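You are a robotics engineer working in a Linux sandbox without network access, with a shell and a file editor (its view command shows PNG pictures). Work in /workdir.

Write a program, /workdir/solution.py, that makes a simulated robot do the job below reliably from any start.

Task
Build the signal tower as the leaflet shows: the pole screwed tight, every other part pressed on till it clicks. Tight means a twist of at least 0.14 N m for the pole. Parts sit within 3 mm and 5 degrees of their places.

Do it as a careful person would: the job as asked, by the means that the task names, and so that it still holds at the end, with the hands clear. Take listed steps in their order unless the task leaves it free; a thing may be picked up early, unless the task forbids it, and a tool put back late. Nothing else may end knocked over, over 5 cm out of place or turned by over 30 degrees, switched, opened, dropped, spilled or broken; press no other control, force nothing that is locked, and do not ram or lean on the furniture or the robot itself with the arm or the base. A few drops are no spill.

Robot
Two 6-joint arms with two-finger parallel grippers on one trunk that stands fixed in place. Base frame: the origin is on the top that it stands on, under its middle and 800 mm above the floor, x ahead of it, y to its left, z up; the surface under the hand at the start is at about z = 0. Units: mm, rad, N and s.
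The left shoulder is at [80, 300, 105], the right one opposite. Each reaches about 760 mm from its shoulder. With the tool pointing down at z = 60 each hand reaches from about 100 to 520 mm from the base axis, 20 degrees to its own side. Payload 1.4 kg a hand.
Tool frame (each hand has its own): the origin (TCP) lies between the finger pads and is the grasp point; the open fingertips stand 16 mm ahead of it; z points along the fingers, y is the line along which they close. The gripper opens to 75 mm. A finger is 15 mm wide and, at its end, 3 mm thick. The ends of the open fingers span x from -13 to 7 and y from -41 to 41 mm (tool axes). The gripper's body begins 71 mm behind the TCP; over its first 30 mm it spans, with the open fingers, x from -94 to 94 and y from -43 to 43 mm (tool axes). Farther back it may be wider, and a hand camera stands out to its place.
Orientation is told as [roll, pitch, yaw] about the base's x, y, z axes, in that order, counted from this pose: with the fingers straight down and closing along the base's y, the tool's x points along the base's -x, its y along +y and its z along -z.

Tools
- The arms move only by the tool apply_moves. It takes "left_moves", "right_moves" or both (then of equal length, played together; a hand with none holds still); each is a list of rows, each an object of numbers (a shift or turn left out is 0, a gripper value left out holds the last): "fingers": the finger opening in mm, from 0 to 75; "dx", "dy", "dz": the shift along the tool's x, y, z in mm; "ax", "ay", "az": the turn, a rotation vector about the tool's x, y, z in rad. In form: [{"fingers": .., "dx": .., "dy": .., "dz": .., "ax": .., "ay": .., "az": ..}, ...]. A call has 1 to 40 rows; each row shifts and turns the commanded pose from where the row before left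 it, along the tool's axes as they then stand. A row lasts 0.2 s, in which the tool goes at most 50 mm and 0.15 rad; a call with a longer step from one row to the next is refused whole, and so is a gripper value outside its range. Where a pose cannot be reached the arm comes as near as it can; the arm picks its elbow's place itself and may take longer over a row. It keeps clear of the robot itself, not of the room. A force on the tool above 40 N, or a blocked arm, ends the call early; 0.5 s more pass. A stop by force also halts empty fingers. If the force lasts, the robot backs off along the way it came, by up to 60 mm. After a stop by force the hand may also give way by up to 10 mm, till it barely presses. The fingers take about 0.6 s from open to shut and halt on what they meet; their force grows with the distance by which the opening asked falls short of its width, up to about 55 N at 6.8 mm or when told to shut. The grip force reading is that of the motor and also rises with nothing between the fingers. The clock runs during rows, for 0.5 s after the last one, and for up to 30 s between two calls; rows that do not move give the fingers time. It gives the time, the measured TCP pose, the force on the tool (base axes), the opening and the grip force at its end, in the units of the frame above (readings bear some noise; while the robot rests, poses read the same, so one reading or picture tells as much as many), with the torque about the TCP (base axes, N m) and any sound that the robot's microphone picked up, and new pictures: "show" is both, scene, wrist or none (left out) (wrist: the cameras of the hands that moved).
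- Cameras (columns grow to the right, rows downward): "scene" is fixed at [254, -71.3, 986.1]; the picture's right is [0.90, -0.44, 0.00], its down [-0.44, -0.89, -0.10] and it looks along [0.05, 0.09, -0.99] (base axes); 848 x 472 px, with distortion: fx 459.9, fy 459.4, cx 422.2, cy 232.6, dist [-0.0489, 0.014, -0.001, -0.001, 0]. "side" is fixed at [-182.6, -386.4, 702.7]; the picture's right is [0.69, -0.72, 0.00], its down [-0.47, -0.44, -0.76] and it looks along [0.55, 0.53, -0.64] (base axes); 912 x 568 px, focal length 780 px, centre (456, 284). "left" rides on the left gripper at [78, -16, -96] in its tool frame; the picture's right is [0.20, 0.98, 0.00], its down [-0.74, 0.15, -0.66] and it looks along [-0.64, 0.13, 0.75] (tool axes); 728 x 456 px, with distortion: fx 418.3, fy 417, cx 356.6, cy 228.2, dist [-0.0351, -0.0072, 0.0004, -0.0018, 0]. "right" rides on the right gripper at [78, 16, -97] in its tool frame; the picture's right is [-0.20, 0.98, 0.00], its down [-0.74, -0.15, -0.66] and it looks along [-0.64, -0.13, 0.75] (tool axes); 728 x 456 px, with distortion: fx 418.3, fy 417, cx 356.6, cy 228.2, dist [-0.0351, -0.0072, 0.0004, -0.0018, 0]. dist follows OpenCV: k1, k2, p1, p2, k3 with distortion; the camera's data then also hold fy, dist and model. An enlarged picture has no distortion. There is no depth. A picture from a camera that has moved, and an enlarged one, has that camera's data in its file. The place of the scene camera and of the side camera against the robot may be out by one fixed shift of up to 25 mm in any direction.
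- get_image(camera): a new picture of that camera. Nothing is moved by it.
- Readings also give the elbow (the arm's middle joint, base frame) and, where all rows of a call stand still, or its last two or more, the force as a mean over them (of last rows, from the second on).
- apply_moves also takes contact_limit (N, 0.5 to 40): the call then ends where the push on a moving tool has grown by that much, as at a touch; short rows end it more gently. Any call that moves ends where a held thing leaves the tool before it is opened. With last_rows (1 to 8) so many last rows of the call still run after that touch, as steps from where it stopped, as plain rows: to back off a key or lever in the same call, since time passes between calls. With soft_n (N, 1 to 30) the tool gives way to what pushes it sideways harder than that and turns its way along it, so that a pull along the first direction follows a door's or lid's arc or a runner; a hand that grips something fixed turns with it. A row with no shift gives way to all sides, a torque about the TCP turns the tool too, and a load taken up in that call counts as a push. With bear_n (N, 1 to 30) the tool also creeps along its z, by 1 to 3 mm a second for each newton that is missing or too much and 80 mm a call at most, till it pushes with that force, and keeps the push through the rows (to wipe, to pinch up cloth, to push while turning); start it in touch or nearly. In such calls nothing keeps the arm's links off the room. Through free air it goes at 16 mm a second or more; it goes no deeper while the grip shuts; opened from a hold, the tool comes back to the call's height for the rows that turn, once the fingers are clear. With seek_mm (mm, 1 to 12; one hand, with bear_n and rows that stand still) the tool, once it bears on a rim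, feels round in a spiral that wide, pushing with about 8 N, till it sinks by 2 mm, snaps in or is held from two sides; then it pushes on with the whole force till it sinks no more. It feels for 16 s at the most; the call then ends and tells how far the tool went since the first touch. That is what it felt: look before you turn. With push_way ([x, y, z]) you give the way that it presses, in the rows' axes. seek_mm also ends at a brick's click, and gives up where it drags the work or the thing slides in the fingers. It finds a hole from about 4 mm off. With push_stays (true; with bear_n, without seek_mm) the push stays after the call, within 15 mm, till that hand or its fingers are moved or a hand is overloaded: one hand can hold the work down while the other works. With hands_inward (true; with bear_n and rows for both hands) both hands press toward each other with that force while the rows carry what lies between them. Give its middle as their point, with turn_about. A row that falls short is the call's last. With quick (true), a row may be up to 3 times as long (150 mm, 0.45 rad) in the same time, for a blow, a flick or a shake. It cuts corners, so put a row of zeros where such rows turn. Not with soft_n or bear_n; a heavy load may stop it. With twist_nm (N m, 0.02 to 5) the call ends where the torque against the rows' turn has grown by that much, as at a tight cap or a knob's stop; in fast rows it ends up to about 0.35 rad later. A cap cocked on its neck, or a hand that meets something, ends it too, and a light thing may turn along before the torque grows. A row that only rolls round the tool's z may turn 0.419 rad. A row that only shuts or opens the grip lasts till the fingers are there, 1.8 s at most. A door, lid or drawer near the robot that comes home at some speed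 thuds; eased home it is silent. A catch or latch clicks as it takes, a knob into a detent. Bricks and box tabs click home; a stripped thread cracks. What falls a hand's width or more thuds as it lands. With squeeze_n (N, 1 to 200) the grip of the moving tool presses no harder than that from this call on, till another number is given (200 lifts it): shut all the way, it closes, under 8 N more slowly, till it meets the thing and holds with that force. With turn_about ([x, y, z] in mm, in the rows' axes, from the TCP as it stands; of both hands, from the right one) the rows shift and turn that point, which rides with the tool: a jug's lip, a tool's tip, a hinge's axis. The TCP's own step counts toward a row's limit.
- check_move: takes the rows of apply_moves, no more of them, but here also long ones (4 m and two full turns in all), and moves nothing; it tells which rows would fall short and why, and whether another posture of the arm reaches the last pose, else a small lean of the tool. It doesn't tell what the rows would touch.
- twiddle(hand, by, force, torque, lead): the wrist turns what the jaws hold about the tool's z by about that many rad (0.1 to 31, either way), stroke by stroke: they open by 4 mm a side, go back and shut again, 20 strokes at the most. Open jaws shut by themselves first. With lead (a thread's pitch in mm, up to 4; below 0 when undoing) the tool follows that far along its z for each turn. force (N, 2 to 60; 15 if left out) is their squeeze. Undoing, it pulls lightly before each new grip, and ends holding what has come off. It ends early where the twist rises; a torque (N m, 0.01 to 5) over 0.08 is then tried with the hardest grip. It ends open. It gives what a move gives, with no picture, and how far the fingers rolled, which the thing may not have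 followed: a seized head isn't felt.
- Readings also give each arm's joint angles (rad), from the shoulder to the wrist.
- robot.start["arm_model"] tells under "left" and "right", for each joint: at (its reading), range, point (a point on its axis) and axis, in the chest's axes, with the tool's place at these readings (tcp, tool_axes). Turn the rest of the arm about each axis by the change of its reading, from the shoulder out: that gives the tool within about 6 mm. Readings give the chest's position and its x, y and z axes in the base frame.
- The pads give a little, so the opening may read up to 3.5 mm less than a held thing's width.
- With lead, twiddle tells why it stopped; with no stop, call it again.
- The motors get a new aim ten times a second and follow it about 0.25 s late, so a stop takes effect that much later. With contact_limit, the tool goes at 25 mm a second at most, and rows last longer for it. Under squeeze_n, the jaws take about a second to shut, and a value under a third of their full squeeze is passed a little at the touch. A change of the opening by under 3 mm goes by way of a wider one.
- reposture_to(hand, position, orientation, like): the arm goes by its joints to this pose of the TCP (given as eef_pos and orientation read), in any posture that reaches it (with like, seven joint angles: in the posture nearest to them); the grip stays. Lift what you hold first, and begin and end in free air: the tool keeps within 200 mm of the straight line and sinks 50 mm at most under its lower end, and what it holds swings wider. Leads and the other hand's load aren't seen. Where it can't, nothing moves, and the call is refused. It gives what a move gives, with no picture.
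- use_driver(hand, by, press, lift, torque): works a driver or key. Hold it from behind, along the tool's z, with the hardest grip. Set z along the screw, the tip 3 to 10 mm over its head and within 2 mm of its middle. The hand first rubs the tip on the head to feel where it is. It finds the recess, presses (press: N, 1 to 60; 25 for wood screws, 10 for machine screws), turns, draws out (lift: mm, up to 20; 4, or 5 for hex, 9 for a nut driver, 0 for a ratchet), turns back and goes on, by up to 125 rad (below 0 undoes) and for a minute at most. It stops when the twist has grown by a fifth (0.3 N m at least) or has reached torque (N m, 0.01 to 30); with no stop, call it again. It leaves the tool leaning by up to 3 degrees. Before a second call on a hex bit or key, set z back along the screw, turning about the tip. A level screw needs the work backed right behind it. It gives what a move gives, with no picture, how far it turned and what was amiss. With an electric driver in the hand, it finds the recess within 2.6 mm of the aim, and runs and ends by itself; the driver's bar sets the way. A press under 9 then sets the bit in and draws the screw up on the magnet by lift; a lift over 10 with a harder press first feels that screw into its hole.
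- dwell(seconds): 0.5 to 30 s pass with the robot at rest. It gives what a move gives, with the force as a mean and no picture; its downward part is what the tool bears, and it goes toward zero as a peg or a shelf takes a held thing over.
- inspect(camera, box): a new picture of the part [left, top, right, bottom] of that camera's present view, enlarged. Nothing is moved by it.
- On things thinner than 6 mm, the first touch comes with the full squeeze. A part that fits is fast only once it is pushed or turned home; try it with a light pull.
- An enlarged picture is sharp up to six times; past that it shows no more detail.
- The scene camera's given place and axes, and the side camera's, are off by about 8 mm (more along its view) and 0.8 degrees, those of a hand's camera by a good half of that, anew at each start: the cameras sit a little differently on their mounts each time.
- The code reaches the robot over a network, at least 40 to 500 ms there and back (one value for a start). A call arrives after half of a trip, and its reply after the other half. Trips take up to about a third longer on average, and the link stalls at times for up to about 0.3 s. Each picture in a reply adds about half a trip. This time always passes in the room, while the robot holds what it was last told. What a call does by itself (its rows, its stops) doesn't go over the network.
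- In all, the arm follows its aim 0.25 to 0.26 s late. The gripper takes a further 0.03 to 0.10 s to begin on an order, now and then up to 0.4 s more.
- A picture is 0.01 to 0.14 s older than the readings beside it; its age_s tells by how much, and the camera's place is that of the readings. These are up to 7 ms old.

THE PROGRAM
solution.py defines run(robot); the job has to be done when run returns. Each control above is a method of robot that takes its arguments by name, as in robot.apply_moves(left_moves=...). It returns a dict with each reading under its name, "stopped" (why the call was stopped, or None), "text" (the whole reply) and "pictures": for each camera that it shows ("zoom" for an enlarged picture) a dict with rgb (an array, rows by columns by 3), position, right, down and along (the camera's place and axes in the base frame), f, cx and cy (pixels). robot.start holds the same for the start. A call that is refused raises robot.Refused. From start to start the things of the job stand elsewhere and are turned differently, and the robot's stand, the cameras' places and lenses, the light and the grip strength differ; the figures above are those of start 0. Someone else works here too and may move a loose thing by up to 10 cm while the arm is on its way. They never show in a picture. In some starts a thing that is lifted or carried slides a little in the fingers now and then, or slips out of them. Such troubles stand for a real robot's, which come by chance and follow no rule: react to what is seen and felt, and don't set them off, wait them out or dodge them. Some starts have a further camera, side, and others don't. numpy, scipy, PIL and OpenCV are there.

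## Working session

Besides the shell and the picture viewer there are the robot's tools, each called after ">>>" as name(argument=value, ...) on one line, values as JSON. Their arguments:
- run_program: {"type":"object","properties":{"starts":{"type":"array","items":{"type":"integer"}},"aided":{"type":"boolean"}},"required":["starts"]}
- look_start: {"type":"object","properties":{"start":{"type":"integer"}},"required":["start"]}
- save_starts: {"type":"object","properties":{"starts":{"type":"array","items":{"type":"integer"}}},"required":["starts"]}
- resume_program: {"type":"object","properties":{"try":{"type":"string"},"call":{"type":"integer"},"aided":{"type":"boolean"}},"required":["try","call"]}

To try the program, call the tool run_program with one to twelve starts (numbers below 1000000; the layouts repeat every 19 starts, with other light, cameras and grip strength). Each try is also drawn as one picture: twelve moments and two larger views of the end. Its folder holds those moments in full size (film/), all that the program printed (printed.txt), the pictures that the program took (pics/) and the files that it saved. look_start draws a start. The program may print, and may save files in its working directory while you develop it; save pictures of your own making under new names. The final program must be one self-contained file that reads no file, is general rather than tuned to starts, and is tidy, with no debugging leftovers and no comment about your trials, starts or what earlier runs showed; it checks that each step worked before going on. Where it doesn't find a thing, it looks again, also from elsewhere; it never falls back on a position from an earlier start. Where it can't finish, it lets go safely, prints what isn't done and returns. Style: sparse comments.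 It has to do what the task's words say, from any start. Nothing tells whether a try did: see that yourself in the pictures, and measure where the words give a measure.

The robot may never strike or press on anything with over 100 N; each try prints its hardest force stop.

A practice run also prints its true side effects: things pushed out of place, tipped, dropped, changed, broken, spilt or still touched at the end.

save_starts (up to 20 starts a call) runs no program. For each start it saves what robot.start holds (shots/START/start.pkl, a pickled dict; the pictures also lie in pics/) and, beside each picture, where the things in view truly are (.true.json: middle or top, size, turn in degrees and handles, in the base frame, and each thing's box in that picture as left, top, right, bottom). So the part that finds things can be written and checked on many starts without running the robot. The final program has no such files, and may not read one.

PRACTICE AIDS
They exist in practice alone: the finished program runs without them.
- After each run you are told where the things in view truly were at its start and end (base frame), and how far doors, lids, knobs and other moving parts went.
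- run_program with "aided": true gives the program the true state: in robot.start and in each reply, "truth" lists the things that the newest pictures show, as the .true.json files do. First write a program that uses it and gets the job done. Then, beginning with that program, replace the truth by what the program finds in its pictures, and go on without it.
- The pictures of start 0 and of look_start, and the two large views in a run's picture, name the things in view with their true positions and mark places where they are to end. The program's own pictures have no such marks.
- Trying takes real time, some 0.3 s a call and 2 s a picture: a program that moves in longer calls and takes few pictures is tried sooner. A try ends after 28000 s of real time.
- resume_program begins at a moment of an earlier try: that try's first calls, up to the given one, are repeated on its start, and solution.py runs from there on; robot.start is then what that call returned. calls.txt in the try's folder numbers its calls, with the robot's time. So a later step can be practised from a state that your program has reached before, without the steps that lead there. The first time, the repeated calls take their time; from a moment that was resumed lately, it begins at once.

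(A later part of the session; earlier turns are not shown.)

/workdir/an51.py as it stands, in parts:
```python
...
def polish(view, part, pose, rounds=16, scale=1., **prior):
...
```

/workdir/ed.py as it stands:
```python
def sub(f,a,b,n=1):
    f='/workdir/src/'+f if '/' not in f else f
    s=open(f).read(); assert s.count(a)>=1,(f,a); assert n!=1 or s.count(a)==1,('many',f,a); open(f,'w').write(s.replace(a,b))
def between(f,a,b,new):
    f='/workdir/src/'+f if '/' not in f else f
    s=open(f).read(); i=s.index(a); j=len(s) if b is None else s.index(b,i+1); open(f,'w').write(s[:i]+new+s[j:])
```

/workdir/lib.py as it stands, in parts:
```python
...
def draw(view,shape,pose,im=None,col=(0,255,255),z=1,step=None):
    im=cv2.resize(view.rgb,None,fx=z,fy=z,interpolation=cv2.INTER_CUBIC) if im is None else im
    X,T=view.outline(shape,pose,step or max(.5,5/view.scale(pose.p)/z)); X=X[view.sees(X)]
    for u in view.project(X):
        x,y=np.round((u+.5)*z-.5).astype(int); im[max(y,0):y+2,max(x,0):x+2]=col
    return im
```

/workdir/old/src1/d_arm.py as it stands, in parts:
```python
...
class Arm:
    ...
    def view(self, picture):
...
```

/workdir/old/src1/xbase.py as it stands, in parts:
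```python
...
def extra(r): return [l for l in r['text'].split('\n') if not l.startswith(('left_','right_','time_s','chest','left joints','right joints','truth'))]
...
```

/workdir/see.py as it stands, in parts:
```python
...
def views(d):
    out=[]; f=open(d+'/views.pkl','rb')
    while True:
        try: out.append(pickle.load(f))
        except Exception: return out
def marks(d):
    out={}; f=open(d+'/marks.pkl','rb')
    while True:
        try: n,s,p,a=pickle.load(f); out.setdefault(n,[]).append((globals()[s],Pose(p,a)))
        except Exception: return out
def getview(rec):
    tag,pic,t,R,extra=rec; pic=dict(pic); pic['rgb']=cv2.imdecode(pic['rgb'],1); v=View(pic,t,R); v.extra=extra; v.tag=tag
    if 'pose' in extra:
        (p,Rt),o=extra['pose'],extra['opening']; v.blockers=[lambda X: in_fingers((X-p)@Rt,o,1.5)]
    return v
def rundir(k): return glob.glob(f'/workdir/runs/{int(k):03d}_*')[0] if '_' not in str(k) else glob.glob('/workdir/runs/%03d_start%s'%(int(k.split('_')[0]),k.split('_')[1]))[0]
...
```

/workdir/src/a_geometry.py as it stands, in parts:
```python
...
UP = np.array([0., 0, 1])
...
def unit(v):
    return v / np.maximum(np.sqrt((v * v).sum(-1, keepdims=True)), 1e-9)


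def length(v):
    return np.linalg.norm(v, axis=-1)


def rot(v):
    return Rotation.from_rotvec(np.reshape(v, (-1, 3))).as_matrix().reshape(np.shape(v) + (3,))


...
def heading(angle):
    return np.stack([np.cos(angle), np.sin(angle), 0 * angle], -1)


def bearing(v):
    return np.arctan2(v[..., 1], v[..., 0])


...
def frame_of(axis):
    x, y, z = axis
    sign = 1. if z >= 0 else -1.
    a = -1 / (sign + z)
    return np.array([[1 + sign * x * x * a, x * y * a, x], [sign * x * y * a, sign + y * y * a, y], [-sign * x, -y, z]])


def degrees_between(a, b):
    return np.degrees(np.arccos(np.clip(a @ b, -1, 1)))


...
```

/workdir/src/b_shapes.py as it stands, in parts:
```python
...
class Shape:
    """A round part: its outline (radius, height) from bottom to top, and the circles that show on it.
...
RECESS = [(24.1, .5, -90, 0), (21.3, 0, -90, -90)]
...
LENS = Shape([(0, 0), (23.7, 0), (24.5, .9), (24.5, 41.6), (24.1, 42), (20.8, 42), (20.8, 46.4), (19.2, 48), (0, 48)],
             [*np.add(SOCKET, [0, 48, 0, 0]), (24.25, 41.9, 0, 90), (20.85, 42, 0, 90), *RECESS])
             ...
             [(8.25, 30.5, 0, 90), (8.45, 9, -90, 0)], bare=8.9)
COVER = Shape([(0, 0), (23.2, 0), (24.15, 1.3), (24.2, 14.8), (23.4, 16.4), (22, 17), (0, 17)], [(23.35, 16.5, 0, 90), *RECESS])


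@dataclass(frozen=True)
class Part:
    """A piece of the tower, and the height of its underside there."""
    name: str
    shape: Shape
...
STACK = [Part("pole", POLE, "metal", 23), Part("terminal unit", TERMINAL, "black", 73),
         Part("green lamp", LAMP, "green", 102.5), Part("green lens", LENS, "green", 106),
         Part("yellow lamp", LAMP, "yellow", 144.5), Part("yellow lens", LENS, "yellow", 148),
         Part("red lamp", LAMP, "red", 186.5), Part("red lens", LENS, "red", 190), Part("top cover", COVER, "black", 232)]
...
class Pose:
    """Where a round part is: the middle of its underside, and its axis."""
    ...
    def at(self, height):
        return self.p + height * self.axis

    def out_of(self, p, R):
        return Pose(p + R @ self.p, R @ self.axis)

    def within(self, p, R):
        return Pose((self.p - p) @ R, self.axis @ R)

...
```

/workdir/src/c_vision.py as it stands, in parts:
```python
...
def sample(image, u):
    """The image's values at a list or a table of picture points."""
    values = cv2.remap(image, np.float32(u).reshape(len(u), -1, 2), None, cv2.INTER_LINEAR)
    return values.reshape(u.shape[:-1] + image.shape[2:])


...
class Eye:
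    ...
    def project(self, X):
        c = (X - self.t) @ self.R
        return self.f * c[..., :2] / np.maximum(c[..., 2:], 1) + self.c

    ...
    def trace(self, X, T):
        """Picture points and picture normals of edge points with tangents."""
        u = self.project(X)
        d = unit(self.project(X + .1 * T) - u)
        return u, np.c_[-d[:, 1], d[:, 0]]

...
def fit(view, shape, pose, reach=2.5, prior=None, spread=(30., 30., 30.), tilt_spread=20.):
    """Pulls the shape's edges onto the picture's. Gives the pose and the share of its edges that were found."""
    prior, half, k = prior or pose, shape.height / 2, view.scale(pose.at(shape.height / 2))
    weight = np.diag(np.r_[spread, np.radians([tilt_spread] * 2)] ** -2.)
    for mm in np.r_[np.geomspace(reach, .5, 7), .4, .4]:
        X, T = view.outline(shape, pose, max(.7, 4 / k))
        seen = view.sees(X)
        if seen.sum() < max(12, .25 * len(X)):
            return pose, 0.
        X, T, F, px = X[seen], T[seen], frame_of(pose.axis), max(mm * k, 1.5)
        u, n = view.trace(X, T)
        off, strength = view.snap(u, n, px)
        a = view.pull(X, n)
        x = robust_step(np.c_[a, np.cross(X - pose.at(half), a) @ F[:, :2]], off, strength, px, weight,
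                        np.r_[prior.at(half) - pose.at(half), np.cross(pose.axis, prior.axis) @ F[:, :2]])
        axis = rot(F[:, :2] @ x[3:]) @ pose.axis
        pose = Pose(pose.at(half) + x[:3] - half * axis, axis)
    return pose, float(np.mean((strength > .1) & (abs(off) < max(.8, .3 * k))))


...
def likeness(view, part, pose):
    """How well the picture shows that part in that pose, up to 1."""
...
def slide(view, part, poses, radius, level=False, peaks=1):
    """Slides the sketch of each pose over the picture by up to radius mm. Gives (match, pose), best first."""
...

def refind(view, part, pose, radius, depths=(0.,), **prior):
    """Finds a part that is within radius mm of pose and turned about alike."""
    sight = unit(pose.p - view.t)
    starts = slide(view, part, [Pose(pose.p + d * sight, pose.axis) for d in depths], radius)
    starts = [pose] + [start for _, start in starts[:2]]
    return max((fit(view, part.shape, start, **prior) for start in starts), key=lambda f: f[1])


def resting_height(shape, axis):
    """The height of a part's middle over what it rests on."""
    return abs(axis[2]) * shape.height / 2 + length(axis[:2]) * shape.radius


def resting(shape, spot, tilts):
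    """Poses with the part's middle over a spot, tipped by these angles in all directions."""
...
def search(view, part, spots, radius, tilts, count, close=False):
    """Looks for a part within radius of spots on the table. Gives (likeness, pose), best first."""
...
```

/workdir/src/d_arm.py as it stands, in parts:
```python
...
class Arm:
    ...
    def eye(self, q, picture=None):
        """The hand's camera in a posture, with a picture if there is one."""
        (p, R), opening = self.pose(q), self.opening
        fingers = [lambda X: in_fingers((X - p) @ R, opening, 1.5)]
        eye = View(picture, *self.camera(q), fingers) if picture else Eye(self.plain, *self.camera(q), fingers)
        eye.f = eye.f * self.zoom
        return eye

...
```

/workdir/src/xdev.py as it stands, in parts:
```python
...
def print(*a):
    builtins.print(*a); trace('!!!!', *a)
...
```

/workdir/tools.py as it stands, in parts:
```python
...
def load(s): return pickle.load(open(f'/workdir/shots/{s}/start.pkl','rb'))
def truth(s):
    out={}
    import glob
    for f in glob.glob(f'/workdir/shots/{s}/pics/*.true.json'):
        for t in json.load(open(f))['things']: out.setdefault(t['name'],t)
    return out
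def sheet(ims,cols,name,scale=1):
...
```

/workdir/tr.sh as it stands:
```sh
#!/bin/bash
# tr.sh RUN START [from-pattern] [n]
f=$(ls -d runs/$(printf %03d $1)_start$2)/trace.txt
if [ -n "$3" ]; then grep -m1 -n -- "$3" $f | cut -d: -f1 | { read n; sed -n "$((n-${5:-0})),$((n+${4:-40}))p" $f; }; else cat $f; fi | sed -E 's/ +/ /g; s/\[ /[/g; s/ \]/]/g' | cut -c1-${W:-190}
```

View /workdir/v/see.png

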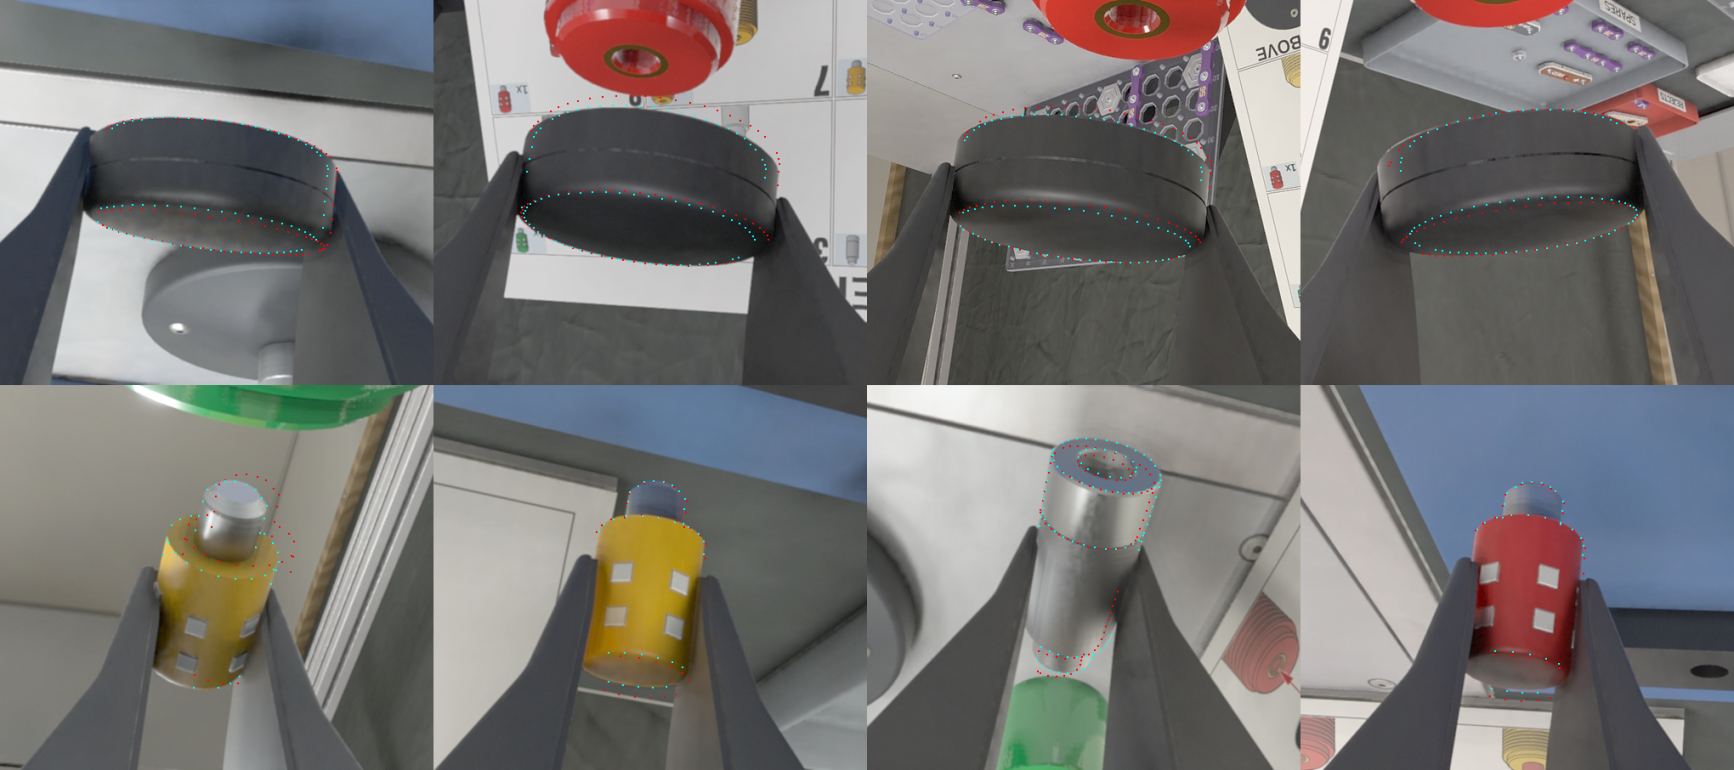

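```bash
cd /workdir; export OMP_NUM_THREADS=1 OPENBLAS_NUM_THREADS=1; cat > an53.py <<'E'
from see import *
O=pickle.load(open('pol1.pkl','rb'))+pickle.load(open('pol5.pkl','rb')); ims=[]; raw=[]
prof=np.array([(23.2,0),(24.15,1.3),(24.2,14.8),(23.4,16.4),(22,17),(14,17)]); L=np.r_[0,np.cumsum(length(np.diff(prof,axis=0)))]; s_=np.arange(-2,L[-1],.05)
r_=np.interp(s_,L,prof[:,0]); z_=np.interp(s_,L,prof[:,1])+np.minimum(s_,0)
for o in O:
    if o[3]=='top cover' and o[2]!='check_hold':
        v=getview(views(rundir(f'19_{o[0]}'))[o[1]]); P=o[10]; F=frame_of(P.axis); e=(v.t-P.p)@F
        a=bearing(e)+np.radians(np.arange(-60,60,1.)); X=(r_[:,None,None]*heading(a)[None]+z_[:,None,None]*UP)@F.T+P.p
        im=sample(v.rgb,v.project(X)); im=np.uint8(np.clip(255*(im/np.percentile(im[60:],99))**.8*.9,0,255))[::-1].copy()
        for zz in (0,5,10,15): k=len(s_)-1-np.argmin(abs(z_-zz)); im[k,:8]=(255,0,0)
        ims.append(im); print(o[:3],round(degrees_between(unit(e),UP)),round(o[5],2))
        if len(raw)<4 and o[2]=='pick': v.rgb=np.uint8(255*(v.rgb/255.)**.6); raw.append(draw(v,COVER,P,step=2.5)[:,150:600])
a=np.hstack(ims); b=np.hstack(raw); a=cv2.resize(a,(b.shape[1],a.shape[0])); cv2.imwrite('v/see.png',np.vstack([a,b])[...,::-1])
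E
python an53.py
```

```text
(1, 83, 'inspect') 23 0.85
(1, 84, 'inspect') 45 0.81
(1, 85, 'pick') 63 0.75
(2, 89, 'inspect') 41 0.84
(2, 90, 'pick') 60 0.77
(3, 80, 'inspect') 47 0.87
(3, 81, 'pick') 65 0.73
(4, 84, 'inspect') 42 0.91
(4, 85, 'pick') 64 0.82
(6, 83, 'inspect') 43 0.87
(6, 84, 'pick') 65 0.76
(7, 80, 'inspect') 39 0.86
(7, 81, 'pick') 61 0.68
```

View /workdir/v/see.png

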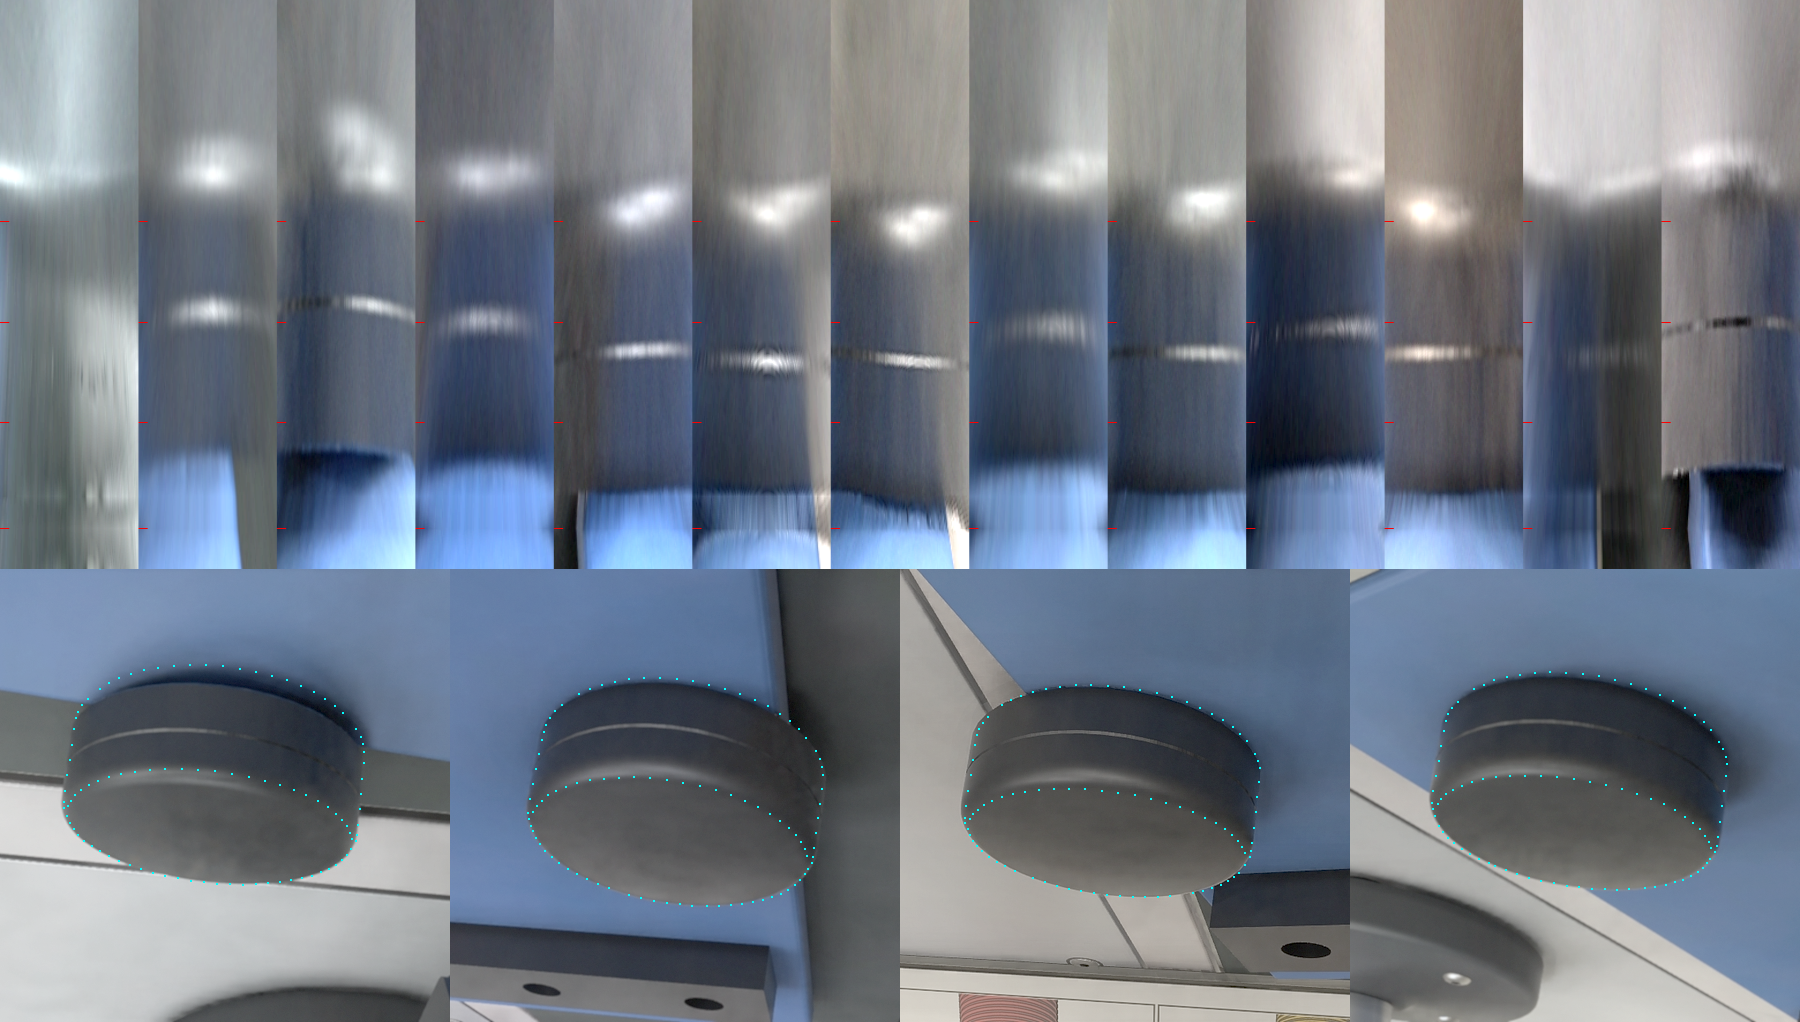

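```bash
cd /workdir; export OMP_NUM_THREADS=1 OPENBLAS_NUM_THREADS=1; cat > an54.py <<'E'
from see import *
print({k:v.get('size') for k,v in truth(0).items() if any(n in k for n in('cover','lens','pole','termi','plug'))})
O=pickle.load(open('pol1.pkl','rb'))+pickle.load(open('pol5.pkl','rb')); S=[]
for o in O:
    if o[3]=='top cover' and o[0:2]!=(1,83):
        v=getview(views(rundir(f'19_{o[0]}'))[o[1]]); P=o[9]
        if o[2]=='check_hold': P=Pose(*v.extra['held'][1:]).out_of(*v.extra['pose'])
        S.append([o[:3],v,P])
S=[s for s in S if s[0][2]!='check_hold']+[s for s in S if s[0][2]=='check_hold'][::2]
def shape(x):
    r,g,f,H=x; a=np.radians([0,30,60,90]); top=[(r-f+f*np.cos(k),H-f+f*np.sin(k)) for k in a]
    return Shape([(0,0),(r-1,0),(r,1.),*top,(0,H)],[(r,g,0,0),*RECESS])
def ev(x,starts=1):
    sh=shape(x); part=Part('c',sh,'black',0); sc=[]
    for s in S:
        c=[fit(s[1],sh,Pose(s[2].p+dz*s[2].axis,s[2].axis),reach=1.5 if starts>1 else .7)[0] for dz in ((0,) if starts==1 else (-1,0,1,2))]
        l=[likeness(s[1],part,p) for p in c]; sc.append(max(l))
        if starts>1: s[2]=c[np.argmax(l)]
    return np.array(sc)
x=np.array([24.2,8.,2.,17.])
for it in range(2):
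    print(x,ev(x,4))
    for i,st in ((1,.25),(3,.3),(2,.6)):
        c=[ev(x+k*st*np.eye(4)[i]).mean() for k in(-2,-1,0,1,2)]; print(i,np.round(c,3).tolist()); x[i]+=st*(np.argmax(c)-2)
print(x,ev(x,4)); sh=shape(x); ims=[]
for s in S[1::3][:8]: s[1].rgb=np.uint8(255*(s[1].rgb/255.)**.6); ims.append(draw(s[1],sh,s[2],step=2.5)[:,130:600])
for s in S:
    if s[0][2]=='check_hold': print(s[0],s[2].within(*s[1].extra['pose']).p-s[1].extra['held'][1])
sheet(ims,4,'v/see.png',.85)
E
time python an54.py
```

```text
{'pole': [25.0, 25.0, 62.0], 'terminal unit': [50.0, 50.0, 38.0], 'green plug-in lamp': [17.0, 17.0, 31.0], 'green lens': [50.0, 49.0, 48.0], 'yellow plug-in lamp': [17.0, 17.0, 31.0], 'yellow lens': [50.0, 49.0, 48.0], 'red plug-in lamp': [17.0, 17.0, 31.0], 'red lens': [50.0, 49.0, 48.0], 'top cover': [50.0, 50.0, 17.0]}
[24.2  8.   2.  17. ] [0.8  0.74 0.83 0.79 0.81 0.81 0.85 0.82 0.79 0.83 0.71 0.68 0.74 0.74 0.72 0.73 0.73 0.83 0.6  0.78 0.67 0.77 0.76 0.75]
1 [0.7590000033378601, 0.7540000081062317, 0.7620000243186951, 0.7680000066757202, 0.7480000257492065]
3 [0.7730000019073486, 0.7720000147819519, 0.7680000066757202, 0.7639999985694885, 0.75]
2 [0.7549999952316284, 0.7680000066757202, 0.7730000019073486, 0.7720000147819519, 0.7720000147819519]
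[24.2   8.25  2.   16.4 ] [0.78 0.82 0.84 0.81 0.83 0.81 0.85 0.82 0.8  0.84 0.72 0.68 0.77 0.73 0.76 0.76 0.77 0.83 0.59 0.79 0.72 0.79 0.77 0.77]
1 [0.7680000066757202, 0.7720000147819519, 0.7770000100135803, 0.7369999885559082, 0.6990000009536743]
3 [0.7699999809265137, 0.7739999890327454, 0.7770000100135803, 0.7730000019073486, 0.7620000243186951]
2 [0.7599999904632568, 0.7710000276565552, 0.7770000100135803, 0.7749999761581421, 0.7710000276565552]
[24.2   8.25  2.   16.4 ] [0.78 0.82 0.84 0.81 0.83 0.81 0.85 0.82 0.8  0.84 0.72 0.68 0.77 0.73 0.76 0.76 0.76 0.83 0.59 0.79 0.72 0.79 0.77 0.77]
(1, 86, 'check_hold') [-2.41 -0.27  2.26]
(1, 90, 'check_hold') [-1.59 -0.95  1.3 ]
(1, 96, 'check_hold') [ 2.11 -1.36 -4.05]
(1, 102, 'check_hold') [ 3.29 -1.73 -4.71]
(1, 108, 'check_hold') [ 4.42 -2.22 -6.42]
(2, 92, 'check_hold') [ 0.52 -0.26 -2.64]
(3, 83, 'check_hold') [-0.19 -0.56 -1.8 ]
(4, 87, 'check_hold') [1.04 1.17 0.76]
(6, 86, 'check_hold') [ 2.97 -0.03 -5.15]
(7, 83, 'check_hold') [ 2.67 -0.48 -3.87]
(7, 89, 'check_hold') [ 2.78 -0.3  -3.62]
(7, 95, 'check_hold') [ 2.22 -0.02 -2.96]
real	1m47.733s
user	1m45.095s
sys	0m1.876s
```

View /workdir/v/see.png

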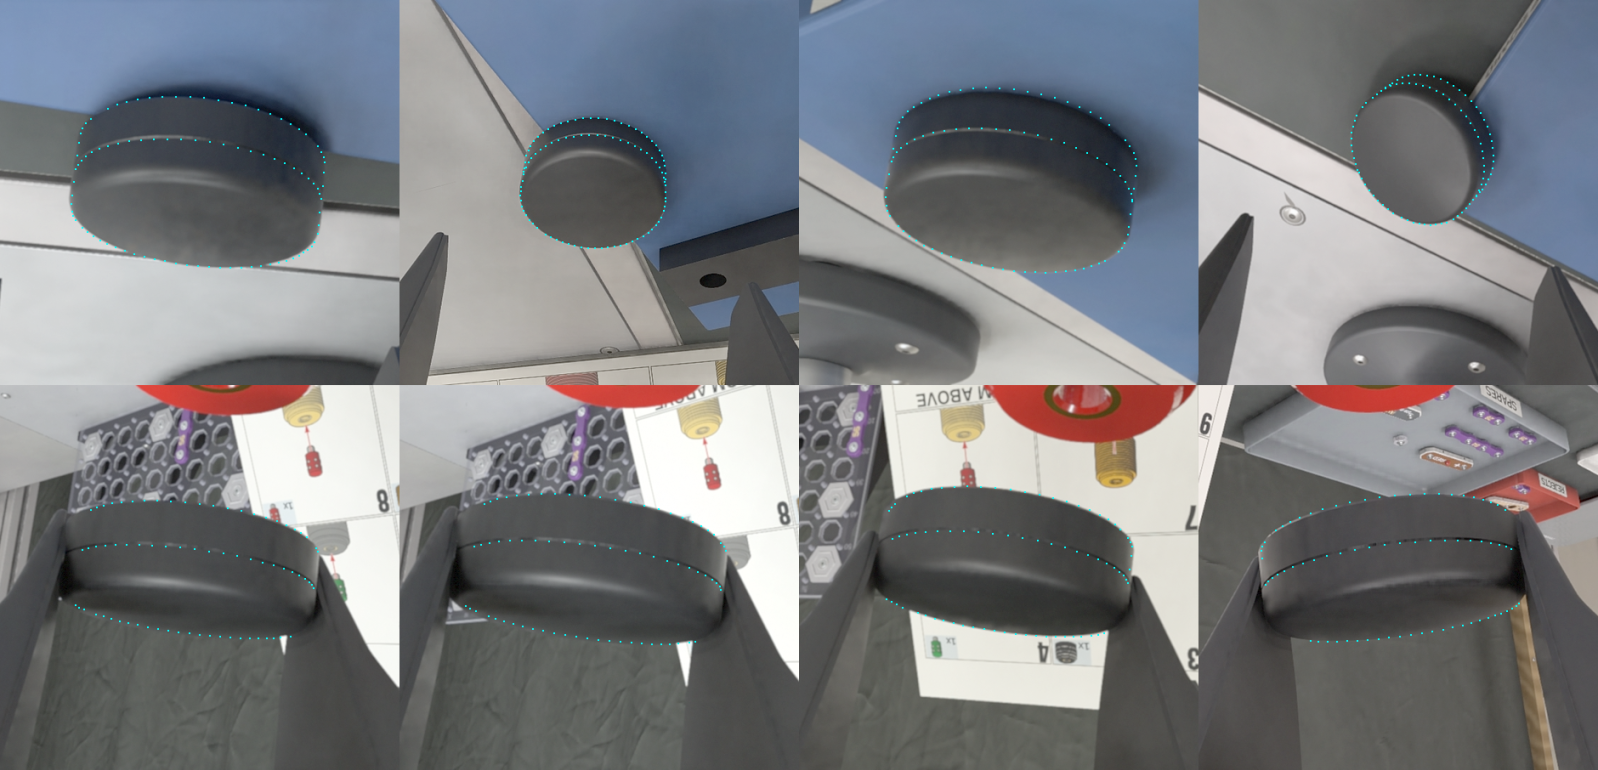

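```bash
cd /workdir; export OMP_NUM_THREADS=1 OPENBLAS_NUM_THREADS=1; python - <<'E'
from ed import *
between('b_shapes.py','COVER = Shape','\n\n\n@dataclass','''COVER = Shape([(0, 0), (23.85, 0), (24.85, 1), (24.85, 15), (24.6, 16), (23.85, 16.7), (22.85, 17), (0, 17)],
              [(24.85, 8.45, 0, 0), *RECESS])''')
sub('c_vision.py',"np.radians([tilt_spread] * 2)","np.radians(np.resize(tilt_spread, 2))")
between('c_vision.py','def refind','def resting_height','''def polish(view, part, starts, **prior):
    """Fits from each start, then from starts around the best pose until that stays the best. Gives (likeness, pose)."""
    random, half = np.random.default_rng(0), part.shape.height / 2
    starts, score, pose, stale = list(starts), -np.inf, None, 0
    while starts or stale < (4 if score > .66 else 10):
        if not starts:
            size, sight = 1 + stale % 3, unit(pose.at(half) - view.t)
            axis = rot(.035 * size * random.normal(size=3)) @ pose.axis
            starts = [Pose(pose.at(half) + size * (.5 * random.normal(size=3) + 2 * random.normal() * sight) - half * axis, axis)]
            stale += 1
        other = fit(view, part.shape, starts.pop(0), **prior)[0]
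        merit = likeness(view, part, other)
        if merit > score + .005:
            score, pose, stale = merit, other, 0
    return score, pose


def refind(view, part, pose, radius, depths=(0.,), **prior):
    """Finds a part that is within radius mm of pose and turned about alike. Gives (likeness, pose)."""
    sight = unit(pose.p - view.t)
    starts = slide(view, part, [Pose(pose.p + d * sight, pose.axis) for d in depths], radius)
    return polish(view, part, [pose] + [start for _, start in starts[:2]], **prior)


''')
E
cat > an55.py <<'E'
from see import *
import time
d=rundir('19_5'); V,M=views(d),marks(d); part=STACK[3]; a,b=getview(V[52]),getview(V[53]); P=M[52][-1][1]
spot=P.at(24)*[1,1,0]; t=time.time()
F=search(b,part,[spot],32,(0,20,45,70,90,180),5,close=True); print([(round(s,2),round(p.tilt)) for s,p in F],time.time()-t)
s,Q=polish(b,part,[F[0][1]]); print(s,Q.at(24),Q.axis,P.at(24),P.axis)
s2,Q2=refind(a,part,Q,6); print(s2,Q2.at(24),Q2.axis)
print(polish(a,part,[P])[0])
X=slide(a,part,resting(LENS,spot,(0,20,45,70,90,180)),32,level=True,peaks=2)
for s,p in X[:8]: print(round(s,2),round(degrees_between(p.axis,Q.axis)),p.at(24)-Q2.at(24),round(likeness(a,part,fit(a,LENS,p,spread=(10,10,6),tilt_spread=15)[0]),2),round(polish(a,part,[p])[0],2))
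sheet([draw(a,LENS,Q2,z=1.5),draw(b,LENS,Q,z=1.5)],2,'v/see.png',.7)
E
python an55.py
```

```text
[(np.float64(0.79), 88), (np.float64(0.79), 89), (np.float64(0.45), 91), (np.float64(0.34), 90), (np.float64(0.34), 94), (np.float64(0.31), 88), (np.float64(0.27), 93), (np.float64(0.02), 92), (np.float64(0.02), 87), (np.float64(-0.07), 72)] 4.435297727584839
0.79100704 [ 164.82 -111.89   20.33] [-1.    0.    0.03] [ 182.5  -114.44   19.44] [-1.    0.05 -0.06]
0.3328029 [ 180.26 -112.67   17.36] [-0.98  0.12 -0.14]
0.5779873
0.45 2 [-1.11 -5.39  7.14] 0.61 0.61
0.36 178 [ 4.83 -5.29  7.14] 0.52 0.53
0.29 158 [ 4.39 -8.04 13.87] 0.3 0.55
0.28 166 [ 4.83 -5.29  7.14] 0.35 0.36
0.27 14 [ 0.21 -3.96  7.14] 0.23 0.58
0.24 89 [ 2.9  -6.   13.87] 0.23 0.23
0.22 82 [  0.43 -12.15  16.94] 0.16 0.14
0.21 166 [ 3.8  -3.89  7.14] 0.22 0.52
```

View /workdir/v/see.png

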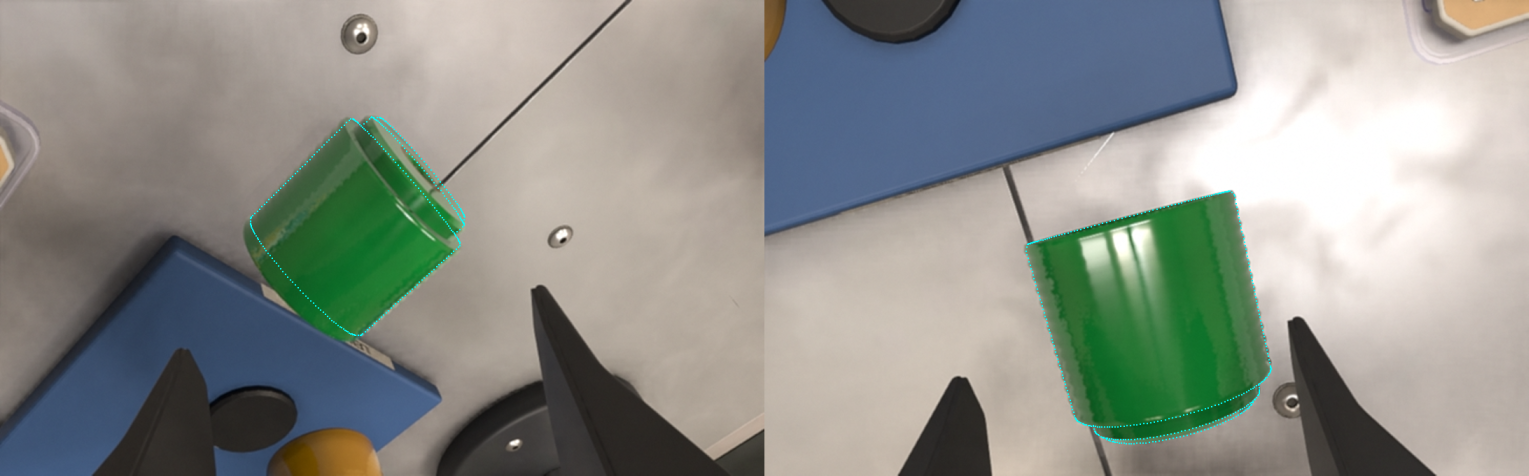

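```bash
cd /workdir; export OMP_NUM_THREADS=1 OPENBLAS_NUM_THREADS=1; cat > an56.py <<'E'
from see import *
import re
ims=[]; S={}
for s in (1,2,3,4,6,7):
    d=rundir(f'19_{s}'); V,M=views(d),marks(d); tr=open(d+'/trace.txt').read()
    for m in re.finditer(r'view (\d+) refind ([a-z]+(?: [a-z]+)?) \[(.*?)\] turned \S+ share (\S+) like (\S+)',tr):
        n=int(m[1])
        if V[n][0].startswith('sight'):
            held=V[n][4]['held']; S.setdefault((m[2].split()[-1],held and held[0].split()[-1]),[]).append((float(m[4]),float(m[5]),*map(float,m[3].split()),s,n))
for k,v in S.items():
    v=np.array(v); print(k,len(v),'share',np.percentile(v[:,0],[0,50]),'like',np.percentile(v[:,1],[0,50]),'shift sd',v[:,2:5].std(0),'mean z',v[:,4].mean().round(1),'max',abs(v[:,2:5]).max(0))
    if k[0]!='foot':
        for w in v[v[:,1].argsort()[:2]]:
            d=rundir(f'19_{int(w[5])}'); n=int(w[6]); u=getview(views(d)[n]); ims.append(draw(u,*marks(d)[n][-1],step=2.5)[:,100:620])
sheet(ims,5,'v/see.png',.7)
E
python an56.py
```

```text
('foot', 'pole') 6 share [0.73 0.85] like [0.64 0.7 ] shift sd [1.38 1.57 0.59] mean z -0.2 max [4.5 2.6 1. ]
('foot', None) 6 share [0.71 0.77] like [0.89 0.91] shift sd [1.04 1.36 0.49] mean z -0.5 max [1.9 1.9 1.2]
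('foot', 'unit') 11 share [0.71 0.77] like [0.79 0.91] shift sd [0.78 1.22 0.71] mean z -0.2 max [1.5 3.  1.2]
('unit', 'lamp') 6 share [0.91 0.93] like [0.52 0.79] shift sd [1.26 1.36 0.52] mean z 1.4 max [2.  4.7 2.1]
('unit', 'lens') 6 share [0.85 0.9 ] like [0.35 0.39] shift sd [1.24 1.74 0.4 ] mean z 1.6 max [2.  3.6 2.1]
('lens', 'lamp') 12 share [0.71 0.91] like [0.4  0.64] shift sd [1.7  2.28 0.89] mean z 0.5 max [4.2 6.2 2. ]
('lens', 'lens') 12 share [0.7  0.84] like [0.39 0.61] shift sd [1.32 2.37 0.44] mean z 0.9 max [3.  6.7 1.4]
('lens', 'cover') 17 share [0.81 0.85] like [0.45 0.51] shift sd [4.47 2.62 0.43] mean z 1.4 max [12.8 10.1  2. ]
```

View /workdir/v/see.png

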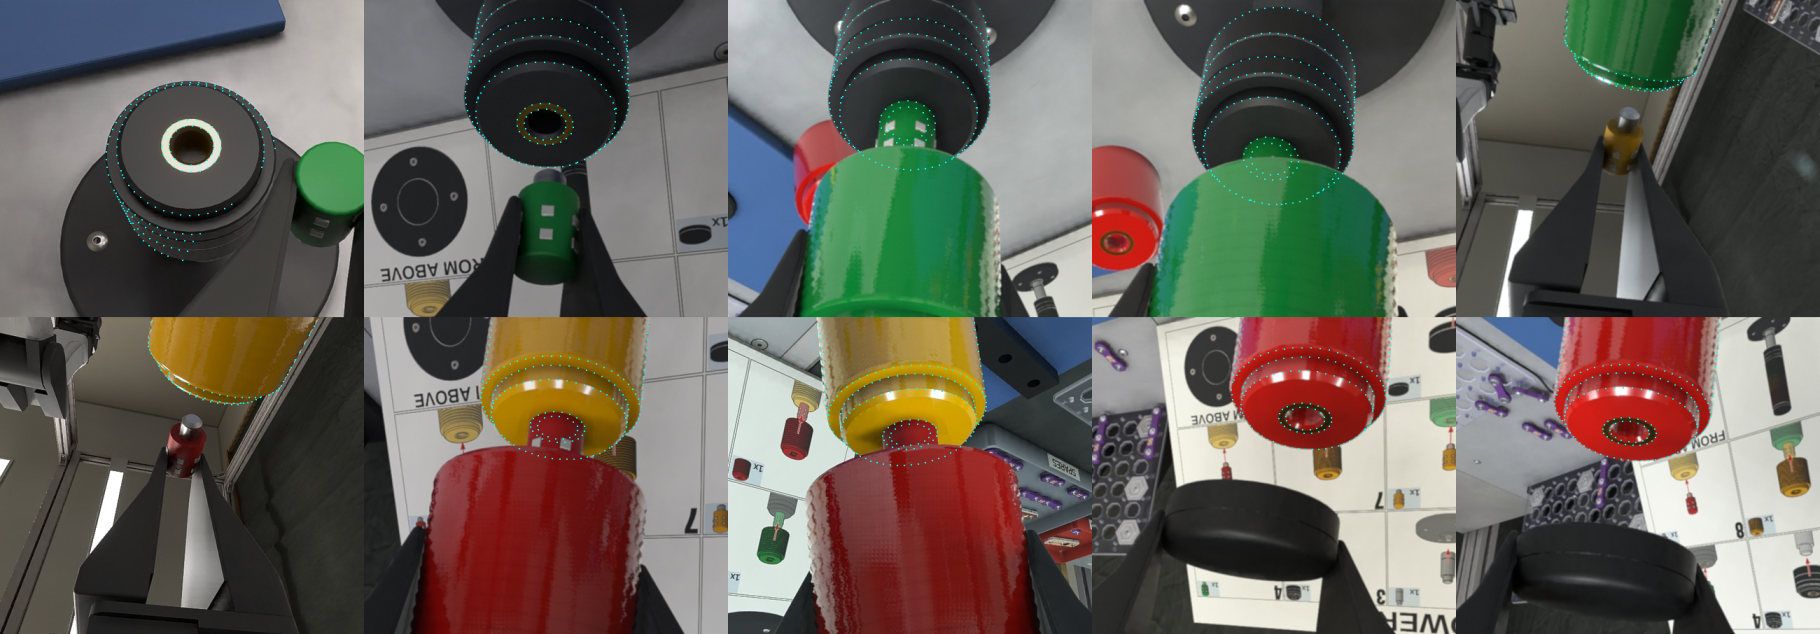

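```bash
cd /workdir; for s in 1 2 3 4 6 7 8; do grep "screw<" runs/019_start$s/trace.txt | grep -E "op 2[0-9]\." | awk '{for(i=1;i<=NF;i++) if($i=="Mz") printf "%s ",$(i+1)}' | awk '{print NF, $(NF-9),$(NF-8),$(NF-7),$(NF-6),$(NF-5),$(NF-4),$(NF-3),$(NF-2),$(NF-1),$NF}'; grep "strokes" runs/019_start$s/trace.txt;  grep "screw<" runs/019_start$s/trace.txt | grep -cE "op (39|40)\." ; done; ./tr.sh 19 3 "strokes" 40 | cut -c1-150 | sed -n '8,22p'
```

```text
93 0.08 -0.01 -0.02 0.0 0.08 0.22 0.19 0.28 0.37 0.06
  strokes left 210.0 deg, lean 0.0
33
97 0.03 0.02 -0.01 0.01 0.01 0.01 0.09 0.26 0.37 0.04
  strokes left 150.0 deg, lean 20.0
42
92 0.05 0.06 0.01 -0.02 -0.04 0.11 0.19 0.33 0.34 0.07
  strokes left 210.0 deg, lean 0.0
36
91 0.0 0.04 0.05 0.06 -0.01 -0.04 0.05 0.21 0.24 0.02
  strokes left 210.0 deg, lean 0.0
34
91 0.05 0.04 0.05 0.02 0.07 0.04 0.2 0.3 0.39 0.03
  strokes right 210.0 deg, lean 0.0
37
91 0.04 0.05 0.04 0.0 -0.03 0.01 0.05 0.21 0.38 0.04
  strokes left 210.0 deg, lean 0.0
37
91 0.02 0.05 0.07 -0.01 -0.01 -0.01 0.1 0.21 0.25 0.05
  strokes left 210.0 deg, lean 0.0
32
 #117 243s l screw<persist [251.4 -3.9 62.7] lag [-3 -15 10 -7 2 9] F [1.2, -0.9, -0.6] Mz -0.01 op 39.8 0.0 
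 #118 244s l screw<persist [251.8 -3.6 64.6] lag [-1 -11 -7 2 1 4] F [0.4, -0.6, -0.3] Mz 0.02 op 39.8 0.1 
 #119 246s l screw<persist [251. -2.8 64.7] lag [-1 -11 -6 -4 3 7] F [0.9, 0.1, -1.1] Mz 0.03 op 23.9 30.1 
 #120 248s l screw<persist [251. -2.8 64.7] lag [-1 -11 -6 -4 3 7] F [0.5, 0.0, 0.3] Mz 0.02 op 23.9 30.0 
 #121 250s l screw<persist [251.4 -2. 64.1] lag [-1 24 1 4 14 -13] F [-0.6, 0.6, 2.5] Mz 0.07 op 23.9 30.2 
 #122 251s l screw<persist [251.3 -2.5 64.1] lag [0 32 -10 10 13 -22] F [-1.6, -0.2, 2.5] Mz 0.08 op 23.9 30.1 
 #123 253s l screw<persist [251.7 -2.6 64.1] lag [-2 27 -5 2 13 -19] F [-0.3, -0.2, 1.3] Mz 0.05 op 23.9 29.3 
 #124 254s l screw<persist [252.4 -3.1 63.9] lag [-4 27 -6 3 13 -15] F [-0.5, 1.2, 1.6] Mz 0.0 op 23.9 29.3 
 #125 256s l screw<persist [252.6 -3.5 64.] lag [-6 27 -6 2 15 -11] F [-0.1, 0.8, 2.5] Mz 0.09 op 23.9 29.8 
 #126 257s l screw<persist [252.9 -4.1 64.1] lag [-7 22 2 -5 16 -9] F [-0.1, 2.3, 1.2] Mz 0.02 op 23.9 29.6 
 #127 259s l screw<persist [252.9 -4.7 64.1] lag [-6 25 -2 -1 11 -11] F [0.6, 0.9, 3.9] Mz 0.05 op 23.9 30.8 
 #128 260s l screw<persist [252.4 -5.4 64.3] lag [-6 25 -1 0 11 -11] F [0.7, 1.1, 2.9] Mz 0.06 op 23.9 29.9 
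 #129 262s l screw<persist [252.3 -6. 64.1] lag [-6 19 7 -6 9 -10] F [0.1, 0.9, 4.7] Mz 0.03 op 23.9 30.3 
 #130 263s l screw<persist [251.9 -6.6 64.2] lag [-5 12 18 -12 6 -15] F [0.0, -2.3, 4.9] Mz 0.03 op 23.9 29.9 
 #131 265s l screw<persist [251.5 -6.8 64.1] lag [-3 13 17 -9 2 -10] F [1.6, -1.9, 4.7] Mz 0.04 op 23.9 29.9 
```

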